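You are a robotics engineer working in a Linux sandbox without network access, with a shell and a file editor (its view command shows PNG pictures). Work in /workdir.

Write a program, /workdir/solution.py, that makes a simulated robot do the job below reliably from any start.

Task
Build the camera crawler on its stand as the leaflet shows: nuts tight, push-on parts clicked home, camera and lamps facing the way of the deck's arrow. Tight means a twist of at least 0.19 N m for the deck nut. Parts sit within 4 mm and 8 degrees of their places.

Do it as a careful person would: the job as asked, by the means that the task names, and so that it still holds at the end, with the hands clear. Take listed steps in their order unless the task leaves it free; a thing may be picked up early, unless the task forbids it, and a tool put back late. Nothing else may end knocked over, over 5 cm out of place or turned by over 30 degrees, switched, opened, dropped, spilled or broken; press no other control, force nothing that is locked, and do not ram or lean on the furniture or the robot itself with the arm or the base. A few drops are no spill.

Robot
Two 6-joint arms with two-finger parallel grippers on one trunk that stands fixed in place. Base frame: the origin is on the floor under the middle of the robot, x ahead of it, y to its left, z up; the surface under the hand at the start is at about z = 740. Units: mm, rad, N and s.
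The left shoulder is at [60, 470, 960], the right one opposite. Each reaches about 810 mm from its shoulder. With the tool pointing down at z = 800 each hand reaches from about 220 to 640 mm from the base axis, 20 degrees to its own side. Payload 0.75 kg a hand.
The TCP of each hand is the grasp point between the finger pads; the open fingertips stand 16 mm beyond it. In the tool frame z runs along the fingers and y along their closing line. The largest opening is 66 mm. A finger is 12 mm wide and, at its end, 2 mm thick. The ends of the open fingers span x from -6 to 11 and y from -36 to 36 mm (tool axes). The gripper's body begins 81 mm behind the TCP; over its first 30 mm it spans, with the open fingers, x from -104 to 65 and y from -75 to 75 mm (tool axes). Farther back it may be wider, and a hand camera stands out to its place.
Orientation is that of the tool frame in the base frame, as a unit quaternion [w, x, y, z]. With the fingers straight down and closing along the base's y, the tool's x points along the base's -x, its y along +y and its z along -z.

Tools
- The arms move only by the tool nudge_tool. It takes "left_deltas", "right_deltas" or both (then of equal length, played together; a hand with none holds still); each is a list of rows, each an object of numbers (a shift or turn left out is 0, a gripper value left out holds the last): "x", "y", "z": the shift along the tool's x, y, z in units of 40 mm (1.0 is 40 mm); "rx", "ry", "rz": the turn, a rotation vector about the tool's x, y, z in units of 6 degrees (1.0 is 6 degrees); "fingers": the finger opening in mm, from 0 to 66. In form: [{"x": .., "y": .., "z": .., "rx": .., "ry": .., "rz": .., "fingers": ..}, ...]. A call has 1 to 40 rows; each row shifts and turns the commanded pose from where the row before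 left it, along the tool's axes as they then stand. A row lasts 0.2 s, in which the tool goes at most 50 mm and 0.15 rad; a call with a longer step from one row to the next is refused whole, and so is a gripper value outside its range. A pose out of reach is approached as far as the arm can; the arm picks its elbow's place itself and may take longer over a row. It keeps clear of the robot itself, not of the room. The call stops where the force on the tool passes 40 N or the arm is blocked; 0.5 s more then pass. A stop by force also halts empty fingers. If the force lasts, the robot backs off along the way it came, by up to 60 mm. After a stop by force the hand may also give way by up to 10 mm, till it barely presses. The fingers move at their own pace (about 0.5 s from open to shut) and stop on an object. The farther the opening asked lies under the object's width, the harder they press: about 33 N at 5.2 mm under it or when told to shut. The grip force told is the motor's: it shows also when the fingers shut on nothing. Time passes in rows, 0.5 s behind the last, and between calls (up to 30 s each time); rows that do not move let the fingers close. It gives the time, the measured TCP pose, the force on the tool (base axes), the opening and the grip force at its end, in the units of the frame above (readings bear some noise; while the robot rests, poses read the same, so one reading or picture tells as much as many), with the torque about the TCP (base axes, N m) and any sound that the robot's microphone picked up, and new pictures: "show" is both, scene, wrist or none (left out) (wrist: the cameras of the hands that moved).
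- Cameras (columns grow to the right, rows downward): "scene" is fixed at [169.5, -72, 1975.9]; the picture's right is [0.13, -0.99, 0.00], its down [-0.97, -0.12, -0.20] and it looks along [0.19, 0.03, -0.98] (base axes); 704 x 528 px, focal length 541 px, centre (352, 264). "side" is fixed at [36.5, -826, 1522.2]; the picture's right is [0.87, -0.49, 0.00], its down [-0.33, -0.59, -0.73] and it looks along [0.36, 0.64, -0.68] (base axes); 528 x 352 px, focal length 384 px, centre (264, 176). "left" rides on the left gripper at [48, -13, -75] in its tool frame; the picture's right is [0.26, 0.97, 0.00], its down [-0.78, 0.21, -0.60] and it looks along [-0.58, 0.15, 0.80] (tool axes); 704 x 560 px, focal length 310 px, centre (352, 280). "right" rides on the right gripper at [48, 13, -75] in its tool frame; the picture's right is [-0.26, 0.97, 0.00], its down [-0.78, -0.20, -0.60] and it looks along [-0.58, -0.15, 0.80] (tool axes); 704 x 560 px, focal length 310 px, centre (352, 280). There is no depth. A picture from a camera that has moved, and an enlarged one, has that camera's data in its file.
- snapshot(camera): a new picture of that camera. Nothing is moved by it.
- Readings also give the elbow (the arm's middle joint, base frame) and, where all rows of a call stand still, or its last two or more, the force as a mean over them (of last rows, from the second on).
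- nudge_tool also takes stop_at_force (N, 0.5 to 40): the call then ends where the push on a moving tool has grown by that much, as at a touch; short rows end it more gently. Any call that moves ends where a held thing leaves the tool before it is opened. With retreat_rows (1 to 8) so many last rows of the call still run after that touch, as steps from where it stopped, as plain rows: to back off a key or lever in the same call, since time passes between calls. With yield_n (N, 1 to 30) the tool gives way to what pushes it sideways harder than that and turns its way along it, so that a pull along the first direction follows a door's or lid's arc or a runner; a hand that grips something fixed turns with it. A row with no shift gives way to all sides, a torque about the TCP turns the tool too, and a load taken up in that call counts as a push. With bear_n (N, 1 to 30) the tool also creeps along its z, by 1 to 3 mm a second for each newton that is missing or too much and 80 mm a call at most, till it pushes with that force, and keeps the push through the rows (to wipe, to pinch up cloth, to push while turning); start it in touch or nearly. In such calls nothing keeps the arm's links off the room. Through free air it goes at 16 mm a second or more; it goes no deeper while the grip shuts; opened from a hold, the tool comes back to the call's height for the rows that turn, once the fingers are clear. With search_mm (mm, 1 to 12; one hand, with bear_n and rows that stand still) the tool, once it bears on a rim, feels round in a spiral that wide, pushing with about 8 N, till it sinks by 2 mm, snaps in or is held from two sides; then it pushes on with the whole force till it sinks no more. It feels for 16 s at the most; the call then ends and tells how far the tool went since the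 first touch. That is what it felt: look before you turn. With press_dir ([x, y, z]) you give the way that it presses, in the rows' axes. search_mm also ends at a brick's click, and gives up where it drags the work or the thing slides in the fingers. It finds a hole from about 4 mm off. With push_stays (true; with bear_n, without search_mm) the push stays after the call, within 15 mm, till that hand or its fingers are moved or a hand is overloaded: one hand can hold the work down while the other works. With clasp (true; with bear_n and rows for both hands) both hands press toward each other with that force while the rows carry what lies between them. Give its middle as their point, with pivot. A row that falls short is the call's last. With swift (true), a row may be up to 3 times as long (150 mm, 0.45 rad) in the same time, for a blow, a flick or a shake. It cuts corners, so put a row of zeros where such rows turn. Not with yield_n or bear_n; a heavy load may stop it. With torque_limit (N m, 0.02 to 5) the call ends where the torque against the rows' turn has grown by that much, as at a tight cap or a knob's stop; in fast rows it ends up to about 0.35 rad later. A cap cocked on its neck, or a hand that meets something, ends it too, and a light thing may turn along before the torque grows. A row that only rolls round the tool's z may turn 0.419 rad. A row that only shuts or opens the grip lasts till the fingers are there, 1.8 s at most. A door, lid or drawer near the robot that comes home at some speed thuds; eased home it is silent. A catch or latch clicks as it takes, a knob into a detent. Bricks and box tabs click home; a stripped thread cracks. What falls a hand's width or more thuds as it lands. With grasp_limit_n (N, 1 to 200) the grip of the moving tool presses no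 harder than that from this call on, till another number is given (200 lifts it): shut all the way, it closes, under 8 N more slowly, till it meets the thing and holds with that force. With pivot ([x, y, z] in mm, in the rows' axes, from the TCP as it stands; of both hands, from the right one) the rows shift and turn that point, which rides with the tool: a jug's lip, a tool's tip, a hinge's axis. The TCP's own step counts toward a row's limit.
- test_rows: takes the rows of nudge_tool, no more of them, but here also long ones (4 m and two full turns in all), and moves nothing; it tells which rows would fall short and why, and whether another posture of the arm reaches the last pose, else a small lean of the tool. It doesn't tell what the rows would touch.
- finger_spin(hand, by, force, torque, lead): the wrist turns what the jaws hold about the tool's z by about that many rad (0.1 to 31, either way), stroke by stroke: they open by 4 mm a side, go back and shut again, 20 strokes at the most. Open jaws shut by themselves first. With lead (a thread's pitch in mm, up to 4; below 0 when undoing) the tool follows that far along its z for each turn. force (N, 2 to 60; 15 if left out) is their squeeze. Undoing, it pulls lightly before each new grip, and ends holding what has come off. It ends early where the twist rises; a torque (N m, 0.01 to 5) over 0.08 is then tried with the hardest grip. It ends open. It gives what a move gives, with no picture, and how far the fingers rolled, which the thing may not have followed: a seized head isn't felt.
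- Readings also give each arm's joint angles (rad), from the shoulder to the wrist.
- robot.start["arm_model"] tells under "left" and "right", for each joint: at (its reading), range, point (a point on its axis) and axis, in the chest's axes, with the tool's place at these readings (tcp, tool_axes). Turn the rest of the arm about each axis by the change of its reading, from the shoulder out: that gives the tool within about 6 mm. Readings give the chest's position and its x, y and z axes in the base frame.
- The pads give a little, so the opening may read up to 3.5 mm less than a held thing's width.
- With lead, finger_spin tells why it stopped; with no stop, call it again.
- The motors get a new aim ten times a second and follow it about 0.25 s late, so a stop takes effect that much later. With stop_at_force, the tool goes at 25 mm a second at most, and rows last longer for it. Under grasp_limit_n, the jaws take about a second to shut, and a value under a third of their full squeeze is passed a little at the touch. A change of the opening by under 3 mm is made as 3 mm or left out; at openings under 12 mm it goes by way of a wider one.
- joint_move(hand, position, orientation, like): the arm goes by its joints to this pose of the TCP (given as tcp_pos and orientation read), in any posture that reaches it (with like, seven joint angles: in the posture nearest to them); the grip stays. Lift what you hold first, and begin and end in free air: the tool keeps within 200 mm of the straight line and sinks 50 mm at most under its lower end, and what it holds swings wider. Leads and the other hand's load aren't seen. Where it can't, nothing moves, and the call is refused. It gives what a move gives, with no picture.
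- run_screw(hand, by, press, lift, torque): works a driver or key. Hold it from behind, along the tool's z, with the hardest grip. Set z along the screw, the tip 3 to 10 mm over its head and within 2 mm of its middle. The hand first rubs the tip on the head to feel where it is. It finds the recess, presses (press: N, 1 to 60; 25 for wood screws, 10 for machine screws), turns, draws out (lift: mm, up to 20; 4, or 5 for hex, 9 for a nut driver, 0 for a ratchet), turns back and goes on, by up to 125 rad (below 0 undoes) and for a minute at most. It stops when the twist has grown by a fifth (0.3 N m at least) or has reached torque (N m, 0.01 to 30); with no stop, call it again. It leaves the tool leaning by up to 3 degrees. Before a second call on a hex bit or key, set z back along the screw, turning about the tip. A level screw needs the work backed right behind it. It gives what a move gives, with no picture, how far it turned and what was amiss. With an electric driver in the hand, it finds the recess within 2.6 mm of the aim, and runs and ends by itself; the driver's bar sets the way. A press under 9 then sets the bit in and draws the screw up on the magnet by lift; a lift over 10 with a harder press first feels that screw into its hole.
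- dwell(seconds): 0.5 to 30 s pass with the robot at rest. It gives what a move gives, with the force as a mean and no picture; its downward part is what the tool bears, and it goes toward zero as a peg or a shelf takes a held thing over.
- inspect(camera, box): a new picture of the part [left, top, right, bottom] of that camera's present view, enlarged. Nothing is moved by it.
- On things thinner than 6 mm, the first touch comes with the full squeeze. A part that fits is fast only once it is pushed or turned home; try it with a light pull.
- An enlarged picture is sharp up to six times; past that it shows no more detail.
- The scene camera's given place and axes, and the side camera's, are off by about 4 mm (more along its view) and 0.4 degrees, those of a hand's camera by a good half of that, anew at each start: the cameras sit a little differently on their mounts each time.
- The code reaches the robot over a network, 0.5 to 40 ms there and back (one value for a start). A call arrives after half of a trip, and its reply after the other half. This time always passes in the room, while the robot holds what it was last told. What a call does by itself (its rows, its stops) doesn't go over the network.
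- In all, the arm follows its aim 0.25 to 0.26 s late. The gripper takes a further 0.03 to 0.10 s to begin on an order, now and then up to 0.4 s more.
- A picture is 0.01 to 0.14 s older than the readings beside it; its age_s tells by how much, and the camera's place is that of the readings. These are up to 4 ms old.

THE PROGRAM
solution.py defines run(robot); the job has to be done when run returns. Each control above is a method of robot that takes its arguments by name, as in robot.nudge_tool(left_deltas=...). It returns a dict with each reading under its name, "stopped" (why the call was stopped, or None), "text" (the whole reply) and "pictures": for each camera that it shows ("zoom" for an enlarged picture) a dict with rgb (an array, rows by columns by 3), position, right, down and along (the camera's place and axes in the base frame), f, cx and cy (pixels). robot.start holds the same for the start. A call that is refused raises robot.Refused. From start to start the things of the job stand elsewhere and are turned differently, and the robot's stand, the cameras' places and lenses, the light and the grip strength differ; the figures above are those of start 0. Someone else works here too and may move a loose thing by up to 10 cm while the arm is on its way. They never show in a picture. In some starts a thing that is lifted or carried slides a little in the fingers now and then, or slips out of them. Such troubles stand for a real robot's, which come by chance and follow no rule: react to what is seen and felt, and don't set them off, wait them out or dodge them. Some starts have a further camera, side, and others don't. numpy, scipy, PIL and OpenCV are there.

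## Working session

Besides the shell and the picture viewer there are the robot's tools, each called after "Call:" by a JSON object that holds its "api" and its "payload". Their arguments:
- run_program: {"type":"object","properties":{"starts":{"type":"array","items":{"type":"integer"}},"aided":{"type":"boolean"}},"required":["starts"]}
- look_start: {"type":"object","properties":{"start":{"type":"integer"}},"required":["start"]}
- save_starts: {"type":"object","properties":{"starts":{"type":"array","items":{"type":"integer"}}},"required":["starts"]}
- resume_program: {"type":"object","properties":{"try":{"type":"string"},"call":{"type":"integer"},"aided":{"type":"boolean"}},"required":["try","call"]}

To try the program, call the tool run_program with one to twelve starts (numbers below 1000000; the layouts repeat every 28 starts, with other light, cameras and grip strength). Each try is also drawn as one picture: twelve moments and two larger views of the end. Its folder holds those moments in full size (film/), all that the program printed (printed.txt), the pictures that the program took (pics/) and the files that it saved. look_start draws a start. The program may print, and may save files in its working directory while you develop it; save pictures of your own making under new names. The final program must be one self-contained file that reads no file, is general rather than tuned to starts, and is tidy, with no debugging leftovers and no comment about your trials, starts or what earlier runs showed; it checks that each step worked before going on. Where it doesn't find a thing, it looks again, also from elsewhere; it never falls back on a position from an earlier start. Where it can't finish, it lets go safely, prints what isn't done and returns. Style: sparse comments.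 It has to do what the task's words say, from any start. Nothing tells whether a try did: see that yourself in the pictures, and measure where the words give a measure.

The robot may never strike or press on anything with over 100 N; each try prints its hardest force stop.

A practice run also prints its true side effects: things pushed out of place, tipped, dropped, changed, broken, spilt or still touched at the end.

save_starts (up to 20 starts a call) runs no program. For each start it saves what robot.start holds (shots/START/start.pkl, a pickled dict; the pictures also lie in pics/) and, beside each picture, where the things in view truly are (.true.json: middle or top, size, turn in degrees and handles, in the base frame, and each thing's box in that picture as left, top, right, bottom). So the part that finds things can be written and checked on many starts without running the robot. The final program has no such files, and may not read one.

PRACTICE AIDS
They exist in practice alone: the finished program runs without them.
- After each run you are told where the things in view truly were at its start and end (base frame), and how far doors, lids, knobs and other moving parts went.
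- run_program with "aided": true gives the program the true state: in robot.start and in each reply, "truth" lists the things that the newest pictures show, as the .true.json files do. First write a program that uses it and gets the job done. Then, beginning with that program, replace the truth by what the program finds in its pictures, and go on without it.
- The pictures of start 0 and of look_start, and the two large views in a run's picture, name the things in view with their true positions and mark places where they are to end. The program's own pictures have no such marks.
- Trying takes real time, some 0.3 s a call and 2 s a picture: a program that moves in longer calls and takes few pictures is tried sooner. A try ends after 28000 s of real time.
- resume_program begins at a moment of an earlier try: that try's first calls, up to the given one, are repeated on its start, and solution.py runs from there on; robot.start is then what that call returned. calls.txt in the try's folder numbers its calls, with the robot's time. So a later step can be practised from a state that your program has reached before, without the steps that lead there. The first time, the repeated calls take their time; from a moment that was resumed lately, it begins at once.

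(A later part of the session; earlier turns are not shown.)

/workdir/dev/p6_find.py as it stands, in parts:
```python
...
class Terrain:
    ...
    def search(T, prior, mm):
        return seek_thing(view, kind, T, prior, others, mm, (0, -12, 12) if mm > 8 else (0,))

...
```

Call:
{"api": "resume_program", "payload": {"try": "046_start1030", "call": 338, "aided": true}}

```text
start 1030: the program ran to its end; ended at 1109 s after 311 calls; force stops 0; side effects: none; picture: runs/048_start1030/film.png
truly, at the start (base frame, mm): work stand middle [572.0, -75.0, 768.0], turned 50.0 degrees; crawler chassis middle [531.0, 436.0, 778.0], turned 84.0 degrees; drive wheel unit middle [433.0, 14.0, 768.0], turned -93.0 degrees; drive wheel unit middle [518.0, -338.0, 787.0], turned -95.0 degrees; drive wheel unit middle [615.0, -258.0, 787.0], turned -95.0 degrees; drive wheel unit middle [608.0, -346.0, 787.0], turned -95.0 degrees; battery pack middle [409.0, 215.0, 762.0], turned -91.0 degrees; crawler bumper middle [366.0, -395.0, 759.0], turned -95.0 degrees; crawler bumper middle [615.0, -577.0, 750.0], turned -28.0 degrees; crawler deck middle [546.0, 214.0, 769.0], turned -1.0 degrees; roll bar middle [499.0, -411.0, 799.0], turned -5.0 degrees; roll bar middle [495.0, -456.0, 799.0], turned -5.0 degrees; radio receiver middle [320.0, 310.0, 761.0], turned 117.0 degrees; mast camera middle [773.0, -497.0, 760.0], turned 130.0 degrees; deck nut middle [314.0, 86.0, 752.0], turned -126.0 degrees; deck nut middle [386.0, -284.0, 761.0], turned -35.0 degrees
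truly, at the end (base frame, mm): work stand middle [394.0, -57.0, 768.0], turned 119.0 degrees; crawler chassis middle [394.0, -57.0, 816.0], turned -60.0 degrees; drive wheel unit middle [392.0, 31.0, 810.0], turned 119.0 degrees; drive wheel unit middle [320.0, -10.0, 810.0], turned -60.0 degrees; drive wheel unit middle [398.0, -145.0, 810.0], turned -61.0 degrees; drive wheel unit middle [469.0, -104.0, 810.0], turned 120.0 degrees; battery pack middle [409.0, 215.0, 762.0], turned -91.0 degrees; crawler bumper middle [366.0, -395.0, 759.0], turned -95.0 degrees; crawler bumper middle [615.0, -577.0, 750.0], turned -28.0 degrees; crawler deck middle [546.0, 214.0, 769.0], turned -1.0 degrees; roll bar middle [500.0, -410.0, 799.0], turned -5.0 degrees; roll bar middle [495.0, -456.0, 799.0], turned -5.0 degrees; radio receiver middle [320.0, 310.0, 761.0], turned 117.0 degrees; mast camera middle [773.0, -497.0, 760.0], turned 130.0 degrees; deck nut middle [314.0, 86.0, 752.0], turned -126.0 degrees; deck nut middle [386.0, -284.0, 761.0], turned -35.0 degrees
(0.0, 338, '046_start1030')

    ~~~~~~~~~^^
  File "solution.py", line 2890, in build
    self.advance()
    ~~~~~~~~~~~~^^
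  File "solution.py", line 3033, in patched
    if sum(s.done for s in self.seats) >= 5: raise KeyError("enough")
                                             ^^^^^^^^^^^^^^^^^^^^^^^^
KeyError: 'enough'

rss 386 done 5 calls 649 real 468 cpu 62 filled 5
```

```bash
cd /workdir/dev; grep -vE "fit (held|look|stays)|reach|calib" /workdir/runs/048_start1030/log.txt | cut -c1-170 | head -75
```

```text
[340] fit base chassis 0.22 610 [ 0.8 -0.  -0.2 -0.1 -0.   0. ] at [387.3 -61.6 785.8] 
[341] fit seated wheel unit 0.47 252 [ -0.5   0.4  10.8   1.3 -10.9   1.2]
[341] fit seated wheel unit 0.48 252 [ 1.4  0.1 12.3  1.6 -4.4  1. ]
[341] say agreement 0.46 [ -0.5   0.4  10.8   1.3 -10.9   1.2]
[343] fit base chassis 0.36 357 [-2.3 -1.   0.7 -0.  -0.   0.6] at [384.2 -62.6 786.7] 
[344] fit seated wheel unit 0.67 176 [1.1 1.  5.4 4.8 0.2 0.4]
[345] truth [('stand', 394.0, -57.0, 119.0, 0, [740.0, 796.0]), ('chassis', 390.0, -59.0, -62.0, 12, [781.0, 862.0]), ('unit', 462.0, -109.0, 118.0, 3, [780.0, 860.0])] m
[347] fit base stand 0.18 205 [ 3.2  1.9  0.1  0.  -0.   0.4] at [389.7 -59.8 740.1] 
[348] fit seated chassis 0.70 644 [ -0.6  -3.2   5.7 -11.8   0.1   0.2]
[350] fit base stand 0.39 156 [ 5.9  3.2  0.2  0.  -0.   1.2] at [392.4 -58.4 740.2] 
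[355]   lower 8 [ 1.9  1.7  9.7  0.9 -0.6 -0.2] (array([8. , 9.8, 8.4]), 'right', array([ 0.87,  0.94,  0.83,  0.06,  1.54, -1.16]), array([395., -52., 832.]), array([ -1
[356]   lower 8 [ 1.8  1.8  9.7  0.7 -0.5 -0. ] (array([-1.7, -0.7,  8.9]), 'right', array([ 0.87,  0.94,  0.82,  0.06,  1.55, -1.16]), array([395., -51., 832.]), array([
[357]   lower 8 [ 1.9  1.8  9.7  0.8 -0.4 -0.2] (array([-4.3, -5.3, 11.1]), 'right', array([ 0.87,  0.94,  0.82,  0.06,  1.55, -1.16]), array([395., -51., 832.]), array([
[358]   lower 8 [ 1.9  1.8  9.7  0.9 -0.6 -0.1] (array([-3.1, -4.8, 15.2]), 'right', array([ 0.87,  0.94,  0.83,  0.06,  1.54, -1.16]), array([395., -51., 832.]), array([
[358] TROUBLE the hand met something @ ['patched', 'advance', 'finish', 'level_chassis', 'pinch', 'lower'] 
[373] fit crawler chassis 0.49 789 [-6.1 -2.3  0.1  0.   0.  -1. ] at [386.2 -60.7 786.3] 
[373] survey [('leaf', [782.0, 1.0, 873.0]), ('part', [482.0, -342.0, 755.0]), ('boar', [483.0, 283.0, 749.0]), ('stan', [392.0, -58.0, 768.0]), ('deck', [544.0, 214.0, 7
[375] fit base stand 0.25 223 [ 0.3 -0.8 -0.2 -0.  -0.  -0.1] at [392.6 -59.2 739.8] 
[376] fit seated chassis 0.27 616 [-0.4 -1.1  4.4 -1.9 -0.  -0.6]
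[376] fit seated chassis 0.73 602 [ -0.6  -9.7   5.2 -11.8   0.1  -0.9]
[376] say agreement 0.62 [ -0.6  -9.7   5.2 -11.8   0.1  -0.9]
[378] fit base stand 0.35 203 [ 0.5  0.1 -0.1  0.  -0.   0. ] at [392.9 -58.3 739.9] 
[379] fit seated chassis 0.29 730 [ -0.6   2.7   2.6 -12.7  -0.   -0.6]
[379] fit seated chassis 0.71 730 [ -0.7 -10.2   5.6 -12.    0.   -1. ]
[379] say agreement 0.61 [ -0.6  -9.7   5.2 -11.8   0.1  -0.9]
[381] fit base stand 0.18 202 [-0.4 -0.   0.1  0.  -0.  -0. ] at [392.5 -58.4 740.1] 
[387] pinch 55.80 56 [-0.7  0.1 -2.2 -0.2  0.  -0.1]
[400] fit base stand 0.39 180 [-0.1 -0.   0.1  0.  -0.  -0. ] at [392.8 -58.3 740.1] 
[401] fit seated chassis 0.33 755 [ 0.2  0.4  4.4 11.9 -0.1 -0.1]
[401] fit seated chassis 0.67 739 [ 0.3  5.9  5.1 10.5 -0.1 -0.8]
[401] say agreement 0.57 [ 0.3  5.9  5.1 10.5 -0.1 -0.8]
[403] fit base stand 0.24 277 [-0.2  0.2  0.1 -0.   0.  -0. ] at [392.6 -58.2 740.1] 
[404] fit seated chassis 0.29 658 [-0.4  1.7 -1.2  0.2  1.  -0.1]
[404] fit seated chassis 0.74 706 [ 0.2  6.3  4.9 10.8  0.  -0.7]
[404] say agreement 0.60 [ 0.3  5.9  5.1 10.5 -0.1 -0.8]
[406] fit base stand 0.35 90 [-0.3  0.   0.1  0.  -0.  -0. ] at [392.5 -58.3 740.1] 
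[414] pinch 55.80 56 [-0.2  1.2  0.2  0.5  0.3  0.1]
[426] fit base stand 0.46 180 [ 0.   0.2  0.5  0.  -0.  -0. ] at [392.6 -58.1 740.5] 
[427] fit seated chassis 0.75 662 [ 0.4  0.5 -0.7 -0.3 -0.1 -0. ]
[429] fit base chassis 0.74 590 [ 0.4  0.1 -0.2 -0.   0.   0. ] at [393.  -58.  785.8] 
[430] fit seated wheel unit 0.59 250 [-0.2  0.4 -1.4 -1.6 -0.3  0.1]
[431] truth [('stand', 394.0, -57.0, 119.0, 0, [740.0, 796.0]), ('chassis', 395.0, -57.0, -61.0, 0, [786.0, 847.0]), ('unit', 320.0, -10.0, -61.0, 0, [772.0, 848.0])] mod
[431] CHECKPOINT 3 clock 806.3 real 310 cpu 38
[433] fit base chassis 0.69 609 [ 0.1 -0.1 -0.6  0.1  0.  -0. ] at [393.1 -58.1 785.4] 
[434] fit seated wheel unit 0.52 209 [ 0.5 -1.1 10.2 14.7 -0.9  0.2]
[435] truth [('stand', 394.0, -57.0, 119.0, 0, [740.0, 796.0]), ('chassis', 395.0, -57.0, -61.0, 0, [786.0, 847.0]), ('unit', 467.0, -106.0, 119.0, 16, [777.0, 870.0])] m
[437] fit base stand 0.42 182 [-1.2 -0.6 -0.  -0.   0.   0. ] at [391.8 -58.6 740. ] 
[438] fit seated chassis 0.77 624 [ 0.1  1.3 -0.5 -0.1  0.   0.1]
[441] say push 5 23.15 [2.3 1.  2.6] 17.70
[442] say push 5 17.90 [1.4 1.4 3.5] 17.70
[443] say push 5 11.26 [2.5 1.8 4.4] 17.70
[444] say push 5 11.06 [3.9 3.  8.4] 17.70
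[445] say pat 9.65
[448] CHECKPOINT 3 clock 833.1 real 325 cpu 40
[450] fit base chassis 0.68 367 [ 2.2  1.3 -0.3  0.  -0.   0.2] at [394.  -57.4 785.7] 
[451] fit seated wheel unit 0.58 182 [ 0.2 -3.   9.  14.7 -0.2 -0.7]
[452] truth [('stand', 394.0, -57.0, 119.0, 0, [740.0, 796.0]), ('chassis', 395.0, -57.0, -61.0, 0, [786.0, 847.0]), ('unit', 467.0, -106.0, 119.0, 16, [777.0, 870.0])] m
[455] say push 5 25.09 [1.7 0.8 2.1] 17.70
[456] say push 5 18.53 [0.7 1.1 1.4] 17.70
[457] say push 5 13.93 [4.5 4.  5.6] 17.70
[458] say push 5 13.82 [-7.1 -5.6  5.7] 17.70
[459] say pat 12.43
[462] CHECKPOINT 3 clock 854.2 real 335 cpu 42
[464] fit base chassis 0.78 409 [-1.3 -1.  -0.2 -0.1  0.1 -0.1] at [392.6 -58.4 785.8] 
[465] fit seated wheel unit 0.58 223 [-0.2 -0.4  7.  14.9  0.6 -0.5]
[466] truth [('stand', 394.0, -57.0, 119.0, 0, [740.0, 796.0]), ('chassis', 395.0, -57.0, -60.0, 0, [786.0, 847.0]), ('unit', 467.0, -106.0, 120.0, 16, [777.0, 870.0])] m
[470] say push 5 21.48 [2.1 2.9 1.6] 18.40
[471] say push 5 15.22 [1.4 0.6 2. ] 18.40
[472] say push 5 12.83 [-4.3 -5.1  5.3] 18.40
[473] say push 5 12.63 [ 5.4  3.3 11.5] 18.40
[474] say pat 11.31
[477] CHECKPOINT 3 clock 873.3 real 345 cpu 43
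[479] fit base chassis 0.73 366 [ 0.3  0.5 -0.3  0.1  0.1 -0. ] at [392.9 -57.9 785.7] 
[480] fit seated wheel unit 0.53 216 [-1.3 -1.1  8.3 13.8 -0.5 -0.1]
[481] truth [('stand', 394.0, -57.0, 119.0, 0, [740.0, 796.0]), ('chassis', 395.0, -57.0, -60.0, 0, [786.0, 847.0]), ('unit', 467.0, -106.0, 120.0, 16, [777.0, 870.0])] m
```

```bash
cd /workdir/dev; cat > t80.py <<'EOF'
import re,glob,sys,numpy as np
for d in sorted(glob.glob('/workdir/runs/'+sys.argv[1]+'_start*')):
    last=None; out=[]; pend=None
    for l in open(d+'/log.txt'):
        m=re.search(r'fit seated ([a-z ]+) ([\d.]+) \d+ \[([^]]*)\]',l)
        if m and float(m.group(2))>0.42:
            x=np.array(m.group(3).split(),float); last=(m.group(1),f"z{x[2]:.0f}t{np.hypot(*x[3:5]):.0f}")
            if pend and pend[0]==last[0]: out.append(f"{pend[0][:3]}:{pend[1]}>{last[1]}"); pend=None
        if 'say pat' in l and last: pend=last
    print(d[-14:],*out)
EOF
python t80.py '04[0568]'; grep -E "say (hover|down|felt|seen)" /workdir/runs/048_start1030/log.txt | cut -c1-75
```

```text
/040_start1015 bum:z6t1>z0t1
/040_start1016 bum:z2t0>z-1t1
/040_start1017 whe:z5t11>z0t0 whe:z5t12>z-1t1
/040_start1018
/040_start1019
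/040_start1020
/040_start1021 whe:z7t14>z8t14 whe:z6t12>z9t14 whe:z8t14>z7t15 bum:z1t5>z-0t1 bum:z4t18>z1t1
/045_start1022 bum:z3t2>z2t1
/045_start1023
/045_start1024 bum:z2t3>z2t1 bum:z7t1>z0t1
/045_start1025
/045_start1026 whe:z5t28>z3t21 whe:z10t26>z3t24 whe:z3t24>z-1t0
/045_start1027
/045_start1028 bum:z4t2>z2t1
/046_start1029 whe:z9t13>z5t11 whe:z5t11>z3t6 whe:z7t10>z0t1
/046_start1030 whe:z10t1>z9t2 whe:z9t2>z10t0 whe:z10t0>z11t1 whe:z11t11>z11t14 whe:z11t14>z8t11 whe:z8t11>z11t11
/046_start1031 bum:z4t1>z1t1
/046_start1032 whe:z8t7>z-2t1
/046_start1033
/046_start1034
/046_start1035
/048_start1030 whe:z9t15>z7t15 whe:z7t15>z8t14
[523] say hover wheel unit [ 0.2  0.8 20.8 -0.2  0.2  0.1] F [ 2.1  2.2 -2.
[524] say down wheel unit [ 0.4  0.2 15.7 -0.1 -0.1  0.1] F [-0.5 -0.4 -1.4
[525] say down wheel unit [-0.2 -0.6 14.  -0.2  0.1 -0.2] F [-4.9 -5.3 -0.7
[526] say down wheel unit [ 0.1 -0.4  9.9 -0.   0.3 -0.1] F [-1.6 -1.1 -0.7
[527] say down wheel unit [-0.1 -0.4  6.9 -0.   0.4 -0.2] F [ 1.9  2.  -0.8
[528] say down wheel unit [ 0.6 -0.2  4.8  0.3  0.2  0.1] F [-1.7 -2.1 -2.1
[529] say down wheel unit [ 0.4 -0.6  0.8  0.3  0.4  0. ] F [ 2.6  2.3 -2. 
[530] say seen wheel unit [ 0.4 -0.6  0.9  0.2  0.4 -0.1] F [ 2.6  2.3 -2. 
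[565] say hover wheel unit [-0.3  0.4 19.1  0.1 -0.4 -0.3] F [-2.6  3.1 -1.
[566] say down wheel unit [ 0.1 -0.2 15.2 -0.2 -0.6  0.1] F [-0.6  0.9 -2.3
[567] say down wheel unit [ 0.1 -0.2 15.1 -0.4 -0.5  0.3] F [-2.7  2.1 -2.9
[571] say hover wheel unit [-0.7  0.5 21.6 -0.4 -0.4  0. ] F [-3.1  3.9 -2.
[572] say down wheel unit [ 0.9 -0.7 15.9 -0.6 -0.8  0.3] F [ 5.1 -6.2 -1.6
[573] say down wheel unit [ 0.6 -0.3 15.9 -0.5 -0.8  0.3] F [-4.3  5.  -1.4
[577] say hover wheel unit [ 0.4 -1.2 19.2  0.1  0.2  0. ] F [-4.7  5.9 -2.
[578] say down wheel unit [ 1.7 -2.7 16.3 -0.2 -0.1  0.2] F [-1.2  2.8 -0.4
[579] say down wheel unit [ 1.8 -2.8 16.3 -0.2  0.  -0. ] F [-1.6  3.  -1. 
[583] say hover wheel unit [ 0.9  1.3 19.3  0.6  0.7 -0.3] F [-4.5  5.6 -1.
[584] say down wheel unit [ 1.4 -0.3 15.3  0.5  0.5  0.1] F [ 0.4 -0.7  0.4
[585] say down wheel unit [ 1.8 -0.6 15.2  0.4  0.4  0.1] F [ 5.2 -5.7  3.6
[589] say hover wheel unit [ 0.6  2.2 18.8  0.2 -0.1  0. ] F [ 0.1 -0.4 -3.
[590] say down wheel unit [ 0.8  0.9 15.4 -0.2 -0.3  0.2] F [-3.2  3.5 -2.6
[591] say down wheel unit [ 0.3  0.8 13.1 -0.5 -0.4  0.2] F [-1.1  0.1 -2.8
[592] say down wheel unit [ 0.3  0.8  9.9 -0.7 -0.7 -0. ] F [-1.  -0.1 -2.8
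[593] say down wheel unit [ 0.5  0.7  6.4 -0.8 -0.8  0.1] F [ 5.6 -6.6 -2.6
[594] say down wheel unit [ 0.1  0.9  3.1 -1.  -0.9  0.3] F [ 2.5 -4.4 -4.1
[595] say down wheel unit [-0.   0.6  1.2 -1.4 -1.1  0.1] F [ 2.7 -2.4 -1.3
[596] say seen wheel unit [-0.   0.6  1.3 -1.2 -1.   0. ] F [ 2.7 -2.4 -1.3
[630] say hover wheel unit [ 0.1  0.4 19.1 -0.1  0.4 -0.2] F [ 1.1  1.3 -3.
[631] say down wheel unit [ 0.3  0.2 15.7 -0.3  0.5  0.2] F [-1.3 -0.4 -2.6
[632] say down wheel unit [ 0.7  0.9 15.4  0.1  0.1  0.4] F [ 0.7  0.5 -0.5
[636] say hover wheel unit [-1.   0.9 20.7  0.4  0.5 -0.2] F [-1.6 -0.9 -2.
[637] say down wheel unit [ 0.5 -0.2 12.7 -0.1  0.3  0.1] F [ 1.1  2.5 -2.4
[638] say down wheel unit [ 0.2 -0.2  8.5 -0.1  0.6  0.1] F [ 1.2  1.  -1.5
[639] say down wheel unit [0.6 0.  6.4 0.2 0.  0.4] F [ 0.2  0.2 -0.2] w 33
[640] say down wheel unit [ 0.8 -0.5  1.9  0.1  0.1  0.1] F [-0.8 -1.1 -2.2
[641] say seen wheel unit [ 0.8 -0.4  1.9  0.3  0.2 -0.2] F [-0.8 -1.1 -2.2
```

```bash
cd /workdir/dev; wc -l p*.py; cat mk.sh; cat x.py; ls /workdir/runs | tail -12
```

```text
   222 p1_geom.py
   291 p2_vision.py
    54 p3_kin.py
   184 p4_parts.py
   294 p5_arm.py
   396 p6_find.py
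   567 p7_plan.py
   915 p8_job.py
   142 pm.py
  3065 total
#!/bin/bash
# mk.sh [try call] [experiment.py] : dev build of solution.py
cd /workdir/dev; (echo 'import os; os.environ["OMP_NUM_THREADS"] = os.environ["OPENBLAS_NUM_THREADS"] = "1"'; cat p[1-9]_*.py dev.py; echo 'cv2.setNumThreads(1)') > ../solution.py
if [ -n "$2" ]; then echo "RESUME = ('$1', $2)" >> ../solution.py; shift 2; fi
if [ -n "$1" ]; then cat $1 >> ../solution.py; fi
python3 -m py_compile ../solution.py
def EXPERIMENT(job):
    arm = next((a for a in job.arms if a.load), None)
    if arm:
        arm.line(shift(z=-5) @ arm.pose, free=False); arm.feel(12, 4); job.back_out(arm, 15)
        job.empty_hands(); job.survey()
        say("tilted", job.level_chassis())
    adv = job.advance
    def advance():
        if sum(s.done for s in job.seats) >= 5: raise KeyError("enough")
        adv()
    job.__class__.advance2 = None
    Job.advance_old = Job.advance
    def patched(self):
        if sum(s.done for s in self.seats) >= 5: raise KeyError("enough")
        Job.advance_old(self)
    Job.advance = patched
    job.build()
045_start1028
046_start1029
046_start1030
046_start1031
046_start1032
046_start1033
046_start1034
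046_start1035
047_start1029
047_start1030
047_start1035
048_start1030
```

```bash
cd /workdir/dev; sed -n 1,420p p8_job.py
```

```text
# ---------------------------------------------------------------- the job

TIGHT = 0.27
PATIENCE = 8
MOST_GIVE = np.array([0.125, 0.04, 0.06, 0.1, 0.06, 0.05])
PECKS = [r * np.array([np.cos(a), np.sin(a)]) for r, n in ((0, 2), (1.4, 5), (2.8, 8)) for a in np.arange(n) * 2 * np.pi / n]
CUBE = np.array(list(itertools.product(BOTH, repeat=3)), float)


def parked(side):
    p = np.array([70, 210.0 * SIDES[side], 1050])
    out = p - shoulder(side)
    return frame(p, rot(EZ * np.arctan2(out[1], out[0])) @ rot(EY * np.pi))


def levelled(T, height=0.0):
    return frame((*T[:2, 3], TABLE + height)) @ turn(EZ, heading(T))


def viewpoints(arm, terrain, point, distances):
    """Tool poses with the point in good view of the hand's camera, and their costs."""
    out = point - shoulder(arm.side)
    poses = np.array([frame(point, rot(EZ * np.arctan2(out[1], out[0]))) @ turn(EY, 180 - tilt) @ turn(EX, lean) @ S
                      @ shift(0.24 * d - 48, 0, 75 - 0.97 * d)
                      for tilt in range(-15, 76, 15) for lean in (-20, 0, 20) for S in spins(45) for d in distances])
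    room = terrain.room(spread_out(poses, np.vstack([finger_points(WIDEST)[::4], BODY])), 18)
    costs = np.where(room > 25, strain(arm, poses), np.inf)
    return poses[np.isfinite(costs)], costs[np.isfinite(costs)]


def pinched(hand, T, mm, degrees):
    """Information on a held thing's pose T, known so well about the pads in the hand's axes."""
    A = np.kron(np.eye(2), hand[:3, :3].T) @ np.block([[np.eye(3), -skew(apply(hand, PAD) - T[:3, 3])], [np.zeros((3, 3)), np.eye(3)]])
    return A.T @ spread(mm, degrees) @ A


def fit_seated(view, seat):
    """Fit a part that is on its seat or part of the way in, in the seat's frame."""
    fits = []
    for height in np.linspace(0, seat.depth, 4):
        tilts = [turn(axis, a) for axis in (EX, EY) for a in (-12, 12) if 0 < height < seat.depth]
        prior = spread((1.2, 1.2, 4), (5, 5, 2) if height else 2)
        fits += [seek(view, seat.shape, shift(z=height) @ S, prior, view.hidden, 3) for S in [np.eye(4)] + tilts]
        if fits[0].score > 0.6:
            break
    fits = [f._replace(score=f.score * (f.count > 15)) for f in fits]
    return max(fits, key=lambda f: f.score * (1.1 if f is fits[0] else 1))


class Eyes(Bench):
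    """Keeps the bench's picture of the table up to date."""

    def __init__(self, robot):
        super().__init__([Arm(robot, side) for side in SIDES])
        self.robot, self.scene_error, self.ghosts = robot, np.eye(4), []

    def park(self, arm):
        if arm.miss(parked(arm.side)) > 40:
            arm.follow(clear_path(arm, Terrain(self.things(arm.load)), parked(arm.side), arm.opening))

    def travel(self, arm, T, opening=None):
        for other in self.arms:
            if other is not arm:
                self.park(other)
        arm.anchor()
        arm.follow(clear_path(arm, Terrain(self.things(arm.load)), T, opening or 0), opening=opening)
        arm.sag = arm.bias

    def enlarged(self, camera, whole, zoom):
        """The camera's view of the table, put together from enlarged pictures."""
        uv = whole.pixels(np.array([(x, y, TABLE) for x, y in grid(range(240, 801, 20), range(-620, 861, 20))]))
        uv, size, tiles = uv[((uv > 0) & (uv < whole.size)).all(1)], whole.size / zoom, []
        lo, hi = uv.min(0), np.maximum(uv.max(0), uv.min(0) + size)
        for corner in grid(*(np.linspace(a, b - s, int(np.ceil((b - a) / s))) for a, b, s in zip(lo, hi, size))):
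            corner = np.minimum(corner, whole.size - size)
            if ((uv > corner) & (uv < corner + size)).all(1).sum() > 10:
                box = [float(x) for x in np.r_[corner, corner + size]]
                tiles.append(View.of(self.robot.inspect(camera=camera, box=box)["pictures"]["zoom"]))
        view = mosaic(whole, tiles)
        view.hidden = whole.hidden
        return view

    def overview(self):
        for arm in self.arms:
            self.park(arm)
        picture = self.robot.snapshot(camera="scene")["pictures"]["scene"]
        view = self.enlarged("scene", View.of(picture, white_balance(View.of(picture))), 3)
        view.T = view.T @ self.scene_error
        return view

    def close_views(self):
        """Views from the hands, down on the places where things were last missed and then on the rest of the table."""
        for point in self.ghosts[:-3:-1] + [np.array([x, y, TABLE]) for y in (-150, 150, -450, 450, 700) for x in (380, 600)]:
            choices = []
            for arm in self.arms:
                poses, costs = viewpoints(arm, Terrain(self.things()), point, (260, 320))
                costs = costs - 12 * unit((poses @ arm.mount)[:, :3, 3] - point)[:, 2] + 5 * (poses @ arm.mount)[:, 2, 2]
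                choices += [(cost, arm, pose) for cost, pose in zip(costs, poses)]
            if choices:
                _, arm, pose = min(choices, key=lambda c: c[0])
                self.travel(arm, pose, WIDEST)
                yield self.enlarged(arm.side, arm.picture(), 2)

    def around(self, view, thing):
        near = [t for t in self.things(thing) if t.kind not in FIXTURES
                and norm(t.middle - thing.middle) < t.shape.reach + thing.shape.reach + 80]
        return [(t.shape, t.T) for t in near] + view.hidden

    def stays(self, view, thing):
        found = seek(view, thing.shape, thing.T, spread(3, 2), self.around(view, thing), 4)
        trace("fit", "stays", view, thing, found)  #D
        return found.score > {NUT: 0.5, STAND: 0.3}.get(thing.kind, 0.35) and norm(gap(found.T, thing.T) * (1, 1, 1, 40, 40, 40)) < 6

    def search(self, view, ghosts=()):
        """Look in the view for all that is missing."""
        finder = Finder(view, self.things(), ghosts)
        for again in (False, True):
            for kind in KINDS:
                for thing in finder.find(kind, self.missing(kind)) if self.missing(kind) > 0 else ():
                    thing.vote(view, self.around(view, thing), self.terrain_under(thing))
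                    self.loose.append(thing)
            if again or not self.seats:
                break
            finder.reopen()
        trace("survey", view, self)  #D
        return finder

    def follow_crawler(self, view):
        """Find the crawler again, if it was moved."""
        base = [s for s in self.seats if s.filled and s.kind in (CHASSIS, DECK)][-1]
        if not self.stays(view, base):
            riders = [t for t in self.things(base) if t.on_stand is not None]

            def tried(T, turns):
                others = [(t.shape, T @ inv(base.T) @ t.T) for t in riders]
                return seek(view.shrunk(2), base.shape, T, spread((30, 30, 0.3), (0.2, 0.2, 15)), others, 22, turns)

            rough = max((tried(shift(x, y) @ base.T, (0, -10, 10)) for x, y in grid(*[range(-90, 91, 30)] * 2)), key=lambda f: f.score)
            found = tried(rough.T, (0,))
            trace("fit", "crawler", view, base, found)  #D
            if found.score > 0.35 and found.score > 1.2 * tried(base.T, (0,)).score:
                self.move_crawler(found.T @ inv(base.on_stand))

    def survey(self):
        """Find with the scene camera whatever is not where it was; gives its view."""
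        view, building = self.overview(), any(s.filled for s in self.seats)
        if building:
            self.follow_crawler(view)
        self.loose = [t for t in self.loose if t.kind in FIXTURES or t.kind is STAND and building or self.stays(view, t)]
        if self.missing(STAND):
            self.station, self.seats, self.tow = None, [], None
        finder = self.search(view, self.ghosts[-4:])
        if self.ground is None:
            self.ground = finder.ground()
        return view

    def look_about(self, kinds):
        """Look from the hands for things of these kinds, as long as any are missing."""
        views = self.close_views()
        while any(map(self.missing, kinds)) and (view := next(views, None)):
            self.search(view)

    def calibrate(self, scene):
        """Look at the large things from many sides and work out how the arms and cameras truly stand."""
        big = [t for t in self.loose if t.kind in (STAND, RACK, BOARD, CHASSIS, DECK)]
        flat = [t for t in big if t.kind in (STAND, RACK, BOARD)]
        prior, eye = spread(25, 6), scene.T

        def sight(arm, view, thing, mm):
            view.T = arm.camera(view.joints) if arm else eye
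            view.hidden = [(finger_shape(WIDEST), view.T @ inv(arm.mount))] if arm else []
            small = view.shrunk(thing.shape.reach / 200 / view.grain(thing.middle))
            found = seek(small, thing.shape, thing.T, prior, self.around(view, thing), mm, *[(-5, 0, 5), (-15, 0, 15)] * (mm > 20))
            trace("fit", "calib", view, thing, found)  #D
            return [sighting(arm, view, thing, found, prior)] if found.score > 0.3 and found.count > 60 else []

        overhead, sightings, shots = [s for t in big for s in sight(None, scene, t, 4)], [], []
        for arm in self.arms:
            own = sorted((t for t in big if t.kind is not STAND), key=lambda t: -SIDES[arm.side] * t.middle[1])
            own = [t for t in own if t.kind is not BOARD and (t.kind is RACK) == (arm.side == "right")] or own[:1]
            taken, views = [], []
            for n, target in enumerate([self.stand, own[0], own[-1]] * 4):
                for distance in (90, 150, 260, 400)[n < 6:]:
                    poses, costs = viewpoints(arm, Terrain(self.things()), target.middle, np.add((0, 50), distance + 0.7 * target.shape.reach))
                    if len(poses) > 12:
                        break
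                if len(poses):
                    q = arm.inverse(poses) * (1, 1, 1, 1, 1, 0.5)
                    i = np.argmax(np.min([np.linalg.norm(q - p, axis=1) for p in taken] or [0 * costs], 0) - 0.5 * costs)
                    taken.append(q[i])
                    self.travel(arm, poses[i], WIDEST)
                    views.append(arm.picture())
            gains = [g for g in map(white_balance, views) if (g != 1).any()]
            arm.gains = np.median(gains, axis=0) if gains else arm.gains
            views = [view.tinted(arm.gains) for view in views]
            arm.find_fingers(views)
            for n, view in enumerate(views):
                seen = [t for t in big if view.shows(t.middle, 40) and view.grain(t.middle) < 2]
                shots += [(arm, view, t) for t in seen]
                sightings += [s for t in seen for s in sight(arm, view, t, 40 if n < 3 else 15)]
                if n in (2, 5, len(views) - 1):
                    calibrate(self.arms, overhead + sightings, flat)
        sightings = [s for shot in shots for s in sight(*shot, 5)]
        for arm in self.arms:
            if sum(s.arm is arm for s in sightings) < 4:
                raise Trouble(f"the {arm.side} hand's camera could not be calibrated")
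        self.scene_error = calibrate(self.arms, overhead + sightings, flat)
        for thing in self.loose:
            if thing not in big:
                thing.T = settled(thing.kind, eye @ self.scene_error @ inv(eye) @ thing.T, self.terrain_of_fixtures(), eye[:3, 3])

    def picture(self, arm, thing, mm):
        if arm.load:
            arm.load.T = arm.pose @ arm.hold
        return arm.picture((apply(thing.T, thing.shape.corners.reshape(-1, 1, 3)) + CUBE * mm).reshape(-1, 3))

    def look(self, arm, thing, mm=12):
        """Measure a loose thing with the hand's camera; tells whether it is there."""
        view = self.picture(arm, thing, mm + 4)
        others, terrain = self.around(view, thing), self.terrain_under(thing)
        poses = [thing.T] + [thing.T @ shift(z=25) @ turn(EX, 180)] * (thing.kind is NUT)
        found = max((fit_lying(view, thing.kind, T, terrain, others, mm) for T in poses), key=lambda f: f.score)
        trace("fit", "look", view, thing, found)  #D
        if found.score < {STAND: 0.22, NUT: 0.43}.get(thing.kind, 0.3) or found.count < 15:
            return False
        thing.T = found.T
        thing.vote(view, others, terrain)
        return True

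    def make_sure(self, arm, thing):
        """Look from other sides until it is plain where the thing's label or lens is."""
        for _ in range(2):
            if thing.sure:
                break
            poses, costs = viewpoints(arm, Terrain(self.things()), thing.middle, (170, 230, 300))
            if not len(poses):
                break
            sights = unit((poses @ arm.mount)[:, :3, 3] - thing.middle)
            rivals = np.array(lookalikes(thing.kind, thing.T))[np.argsort(-thing.votes)[:2]]
            facing = np.minimum(sights @ (rivals[:, :3, :3] @ MARKS[thing.kind].normal).T, 0.55).max(1)
            if facing.max() < 0.2:
                break
            self.travel(arm, poses[np.argmax(facing - 0.03 * costs)], WIDEST)
            self.look(arm, thing, 6)

    def look_in_hand(self, arm, mm, pivots=(0,)):
        """Measure how the thing sits in the fingers; if it looks amiss, search farther."""
        def search(mm, degrees, pivots, slides=((0, 0),), depths=(0,)):
            others, fits = self.around(view, thing), []
            plenty = 0.75 * outline(view, thing.shape, view.hand @ arm.hold, others).weight.sum() + 1
            for a, (x, z) in grid(pivots, slides):
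                T = view.hand @ frame(PAD + (x, 0, z)) @ turn(EY, a) @ frame(-PAD) @ arm.hold
                f = seek(view, thing.shape, T, pinched(view.hand, T, (mm, 1 if len(depths) > 1 else 0.4, mm), degrees), others, mm, depths=depths)
                fits.append((f._replace(score=f.score * min(1, f.count / plenty)), 1 - 0.002 * abs(a)))
            return max(fits, key=lambda f: f[0].score * f[1])[0]

        thing, pivots = arm.load, (0,) if arm.load.kind is NUT else pivots
        view = self.picture(arm, thing, mm + 4 + max(pivots) * DEG * thing.shape.reach)
        found = search(mm, {NUT: 1.5, ANTENNA: 2 * mm, BAR: 2 * mm}.get(thing.kind, (1.2, 2 * mm, 1.2)), pivots)
        trace("fit", "held", view, thing, found, gap(arm.hold, inv(view.hand) @ found.T))  #D
        enough = max(0.7 * arm.plainness, 0.42)
        if found.score < enough:
            view = self.picture(arm, thing, 12 + 0.6 * thing.shape.reach)
        slides = [s for s in grid(range(-36, 37, 18), (-18, 0, 18)) if norm(s) < thing.shape.reach]
        for farther in (((1.2, 18, 1.2), (0, -10, 10, -22, 22)), ((3, 10, 3), (0,), slides), ((8, 18, 8), range(-90, 91, 15), [(0, 0)], (0, -9, 9))):
            if found.score < enough:
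                far = search(9, *farther)
                trace("fit", "heldfar", view, thing, far, gap(arm.hold, inv(view.hand) @ far.T))  #D
                found = far if far.score > max(1.25 * found.score, 0.36) else found
        if found.score > 0.25:
            thing.T, arm.plainness = found.T, found.score
            if not (thing.sure and thing.kind is WHEEL):
                thing.vote(view, self.around(view, thing))
            arm.hold = inv(view.hand) @ thing.T

    def look_at_crawler(self, arm, base, mm):
        """Measure the crawler by this part of it. Gives how well that shows, over 1 if it is there; nan if too little is in view."""
        view = self.picture(arm, base, 15)
        view = view.shrunk(0.25 / view.grain(base.middle))
        others = self.around(view, self.stand if base is self.station else base)
        on_stand = np.eye(4) if base.on_stand is None else base.on_stand
        level, least = levelled(base.T, on_stand[2, 3]), {STAND: 0.25, CHASSIS: 0.42, DECK: 0.28}[base.kind]
        found = seek(view, base.shape, level, spread((mm, mm, 0.7), (0.2, 0.2, mm / 2)), others, mm)
        if found.count > 100 and found.score < least + 0.14:
            far = seek(view, base.shape, level, spread((15, 15, 0.7), (0.2, 0.2, 8)), others, 15, (0, -3, 3, -6, 6))
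            found = far if far.score > 1.1 * found.score else found
        trace("fit", "base", view, base, found, gap(level, found.T))  #D
        if found.count < (35 if found.score > 0.5 else 60 if found.score > least else 90):
            return np.nan
        if found.score > least:
            self.move_crawler(found.T @ inv(on_stand))
        return found.score / least

    def shown(self, arm, tool, thing):
        """How much of the thing's outline the hand's camera would see from that pose."""
        view = View(arm.lens.rgb, arm.lens.f, *arm.lens.centre, tool @ arm.mount)
        view.hidden = [(finger_shape(round(arm.width if arm.load else WIDEST)), tool)]
        if arm.load:
            arm.load.T = tool @ arm.hold
        return outline(view, thing.shape, thing.T, self.around(view, self.stand if thing is self.station else thing)).weight.sum()

    def peeks(self, arm, base, hover):
        """Poses near the hover from which the base shows past the held part, the best first."""
        terrain = Terrain(self.things(arm.load))
        points = np.vstack([finger_points(round(arm.width)), BODY, apply(arm.hold, arm.load.shape.skin)])
        if self.shown(arm, hover, base) > 130:
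            yield hover
        poses = [raised(arm, shift(x, y) @ hover, z) for step, z in ((55, 20), (85, 80)) for x, y in grid(*[step * np.arange(-2, 3)] * 2)]
        poses = [T for T in poses if terrain.room(apply(T, points), 18) > 15 and np.isfinite(strain(arm, T))]
        yield from sorted(poses, key=lambda T: 0.6 * norm(gap(T, hover)[:3]) - min(self.shown(arm, T, base), 220))[:2]

    def vantage(self, thing, taken):
        """The arm and pose with the best slanting view of the thing; its line of sight joins those that were taken."""
        terrain, choices = Terrain(self.things()), []
        for arm in self.arms:
            poses, costs = viewpoints(arm, terrain, thing.middle, np.add((110, 160, 260), thing.shape.reach))
            eyes = poses @ arm.mount
            sights = unit(eyes[:, :3, 3] - thing.middle)
            costs = 0.5 * costs + 12 * (sights[:, 2] - 0.75) ** 2 + np.linalg.norm(eyes[:, :3, 3] - thing.middle, axis=1) / 100
            costs += np.linalg.norm(poses[:, :3, 3] - arm.pose[:3, 3], axis=1) / 200 + sum(4 * (sights @ s > 0.85) for s in taken)
            for _ in range(min(6, len(costs))):
                i = costs.argmin()
                choices.append((costs[i] - 3 * np.log(self.shown(arm, poses[i], thing) + 1), arm, poses[i], sights[i]))
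                costs += 3 * (sights @ sights[i] > 0.93)
        if not choices:
            return None, None
        _, arm, pose, sight = min(choices, key=lambda c: c[0])
        taken.append(sight)
        return arm, pose

    def look_at_seat(self, seat, sights):
        """How the part lies over this seat, seen from other sides than the sights so far; None if it isn't there."""
        def agreement(T):
            return np.mean([seek(view, seat.shape, T, spread(1.5, 3), view.hidden, 3).score for view in views])

        views, offs, there, best = [], [], False, (0, None)
        base = next((s for s in self.seats if s.kind is DECK and s.done), seat.base)
        for _ in range(3):
            arm, pose = self.vantage(seat, sights)
            if not arm:
                break
            self.travel(arm, pose, WIDEST)
            there |= self.look_at_crawler(arm, base, 4) > 1
            view = self.picture(arm, seat, seat.depth + 12 * len(views))
            view.T, view.hidden = inv(seat.T) @ view.T, [(shape, inv(seat.T) @ T) for shape, T in self.around(view, seat)]
            near = fit_seated(view, seat)
            trace("seated", view, seat, near)  #D
            if near.score > 0.5:
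                return near.T
            far = seek(view, seat.shape, shift(z=seat.depth), spread(12, 12), view.hidden, 22, (0, -15, 15), (0, -15, 15))
            trace("seated", view, seat, far)  #D
            views, offs = views + [view], offs + [(near.T, 1), (far.T, 0.85)]
            best = max(((agreement(T) * trust, T) for T, trust in offs), key=lambda b: b[0])
            trace("say", "agreement", best[0], mmdeg(gap(np.eye(4), best[1])))  #D
            if len(views) > 1 and best[0] > 0.42:
                return best[1]
        if not there:
            raise Trouble("the crawler is not where it was")
        return best[1] if best[0] > 0.3 else None


class Job(Eyes):
    calibrated = laid_out = False
    target = last_hold = None

    def over(self, arm, tool, least, opening=WIDEST):
        """A pose well above the tool pose, with a good view of what is there."""
        tool = tool @ shift(z=-20)
        points = apply(tool, np.vstack([finger_points(opening), BODY]))
        return raised(arm, tool, max(least, 12 - Terrain(self.things(arm.load)).room(points, 6)))

    def approach(self, thing, plan):
        """Bring a hand over the thing and measure it, till the plan holds; gives the route and the tool's pose for the grip."""
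        sights = []
        for attempt in range(6):
            route = plan()
            if route:
                arm, pose = route.pick.arm, self.over(route.pick.arm, route.pick.tool, 25 + thing.shape.reach / 2)
            elif len(sights) < 2:
                arm, pose = self.vantage(thing, sights)
            else:
                break
            before = thing.T
            if arm:
                self.travel(arm, pose, WIDEST)
            if not arm or not self.look(arm, thing):
                self.loose.remove(thing)
                self.ghosts.append(thing.middle)
                raise Trouble(f"the {thing.kind.name} is not where it was")
            step = thing.T @ inv(before)
            if not thing.sure and not attempt:
                self.make_sure(arm, thing)
            elif route and norm(gap(before, thing.T) * (1, 1, 1, 50, 50, 50)) < 5 + 3 * max(attempt - 1, 0):
                part, tool = step @ route.pick.part, step @ route.pick.tool
                cost, opening = access(Terrain(self.things(thing)), thing.kind, route.pick.grip, part, tool)
                if np.isfinite(cost + strain(arm, tool)):
                    return route, route.pick._replace(part=part, tool=tool), opening
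        if not self.in_the_way(thing, 0):
            self.loose.remove(thing)
        raise Trouble(f"the {thing.kind.name} can't be got at")

    def lower(self, arm, tool, up, heights):
        """Go down toward the pose in stages, to stop early on meeting something."""
        for height in heights:
            lead, mm_per_newton = 0, (jacobian(arm.side, arm.q) @ arm.give(up, PAD))[:3] @ up
            for attempt in itertools.count():
                arm.line(frame(height * up) @ tool)
                short = (arm.pose[:3, 3] - tool[:3, 3]) @ up - height
                trace("lower", height, gap(frame(height * up) @ tool, arm.pose), (arm.force, arm.side, arm.joints.round(2), arm.pose[:3, 3].round(), (arm.bias * 1e3).round(), mm_per_newton)) if short > 3.5 else None  #D
                if short < 3.5:
                    break
                lead += short / 2
                if attempt == 3 or attempt and lead + short > 16 * mm_per_newton:
                    raise Trouble("the hand met something")

    def pinch(self, arm, thing, tool, opening, width):
        up = way_out(thing.kind, thing.T, tool)
        height = (arm.pose[:3, 3] - tool[:3, 3]) @ up
```

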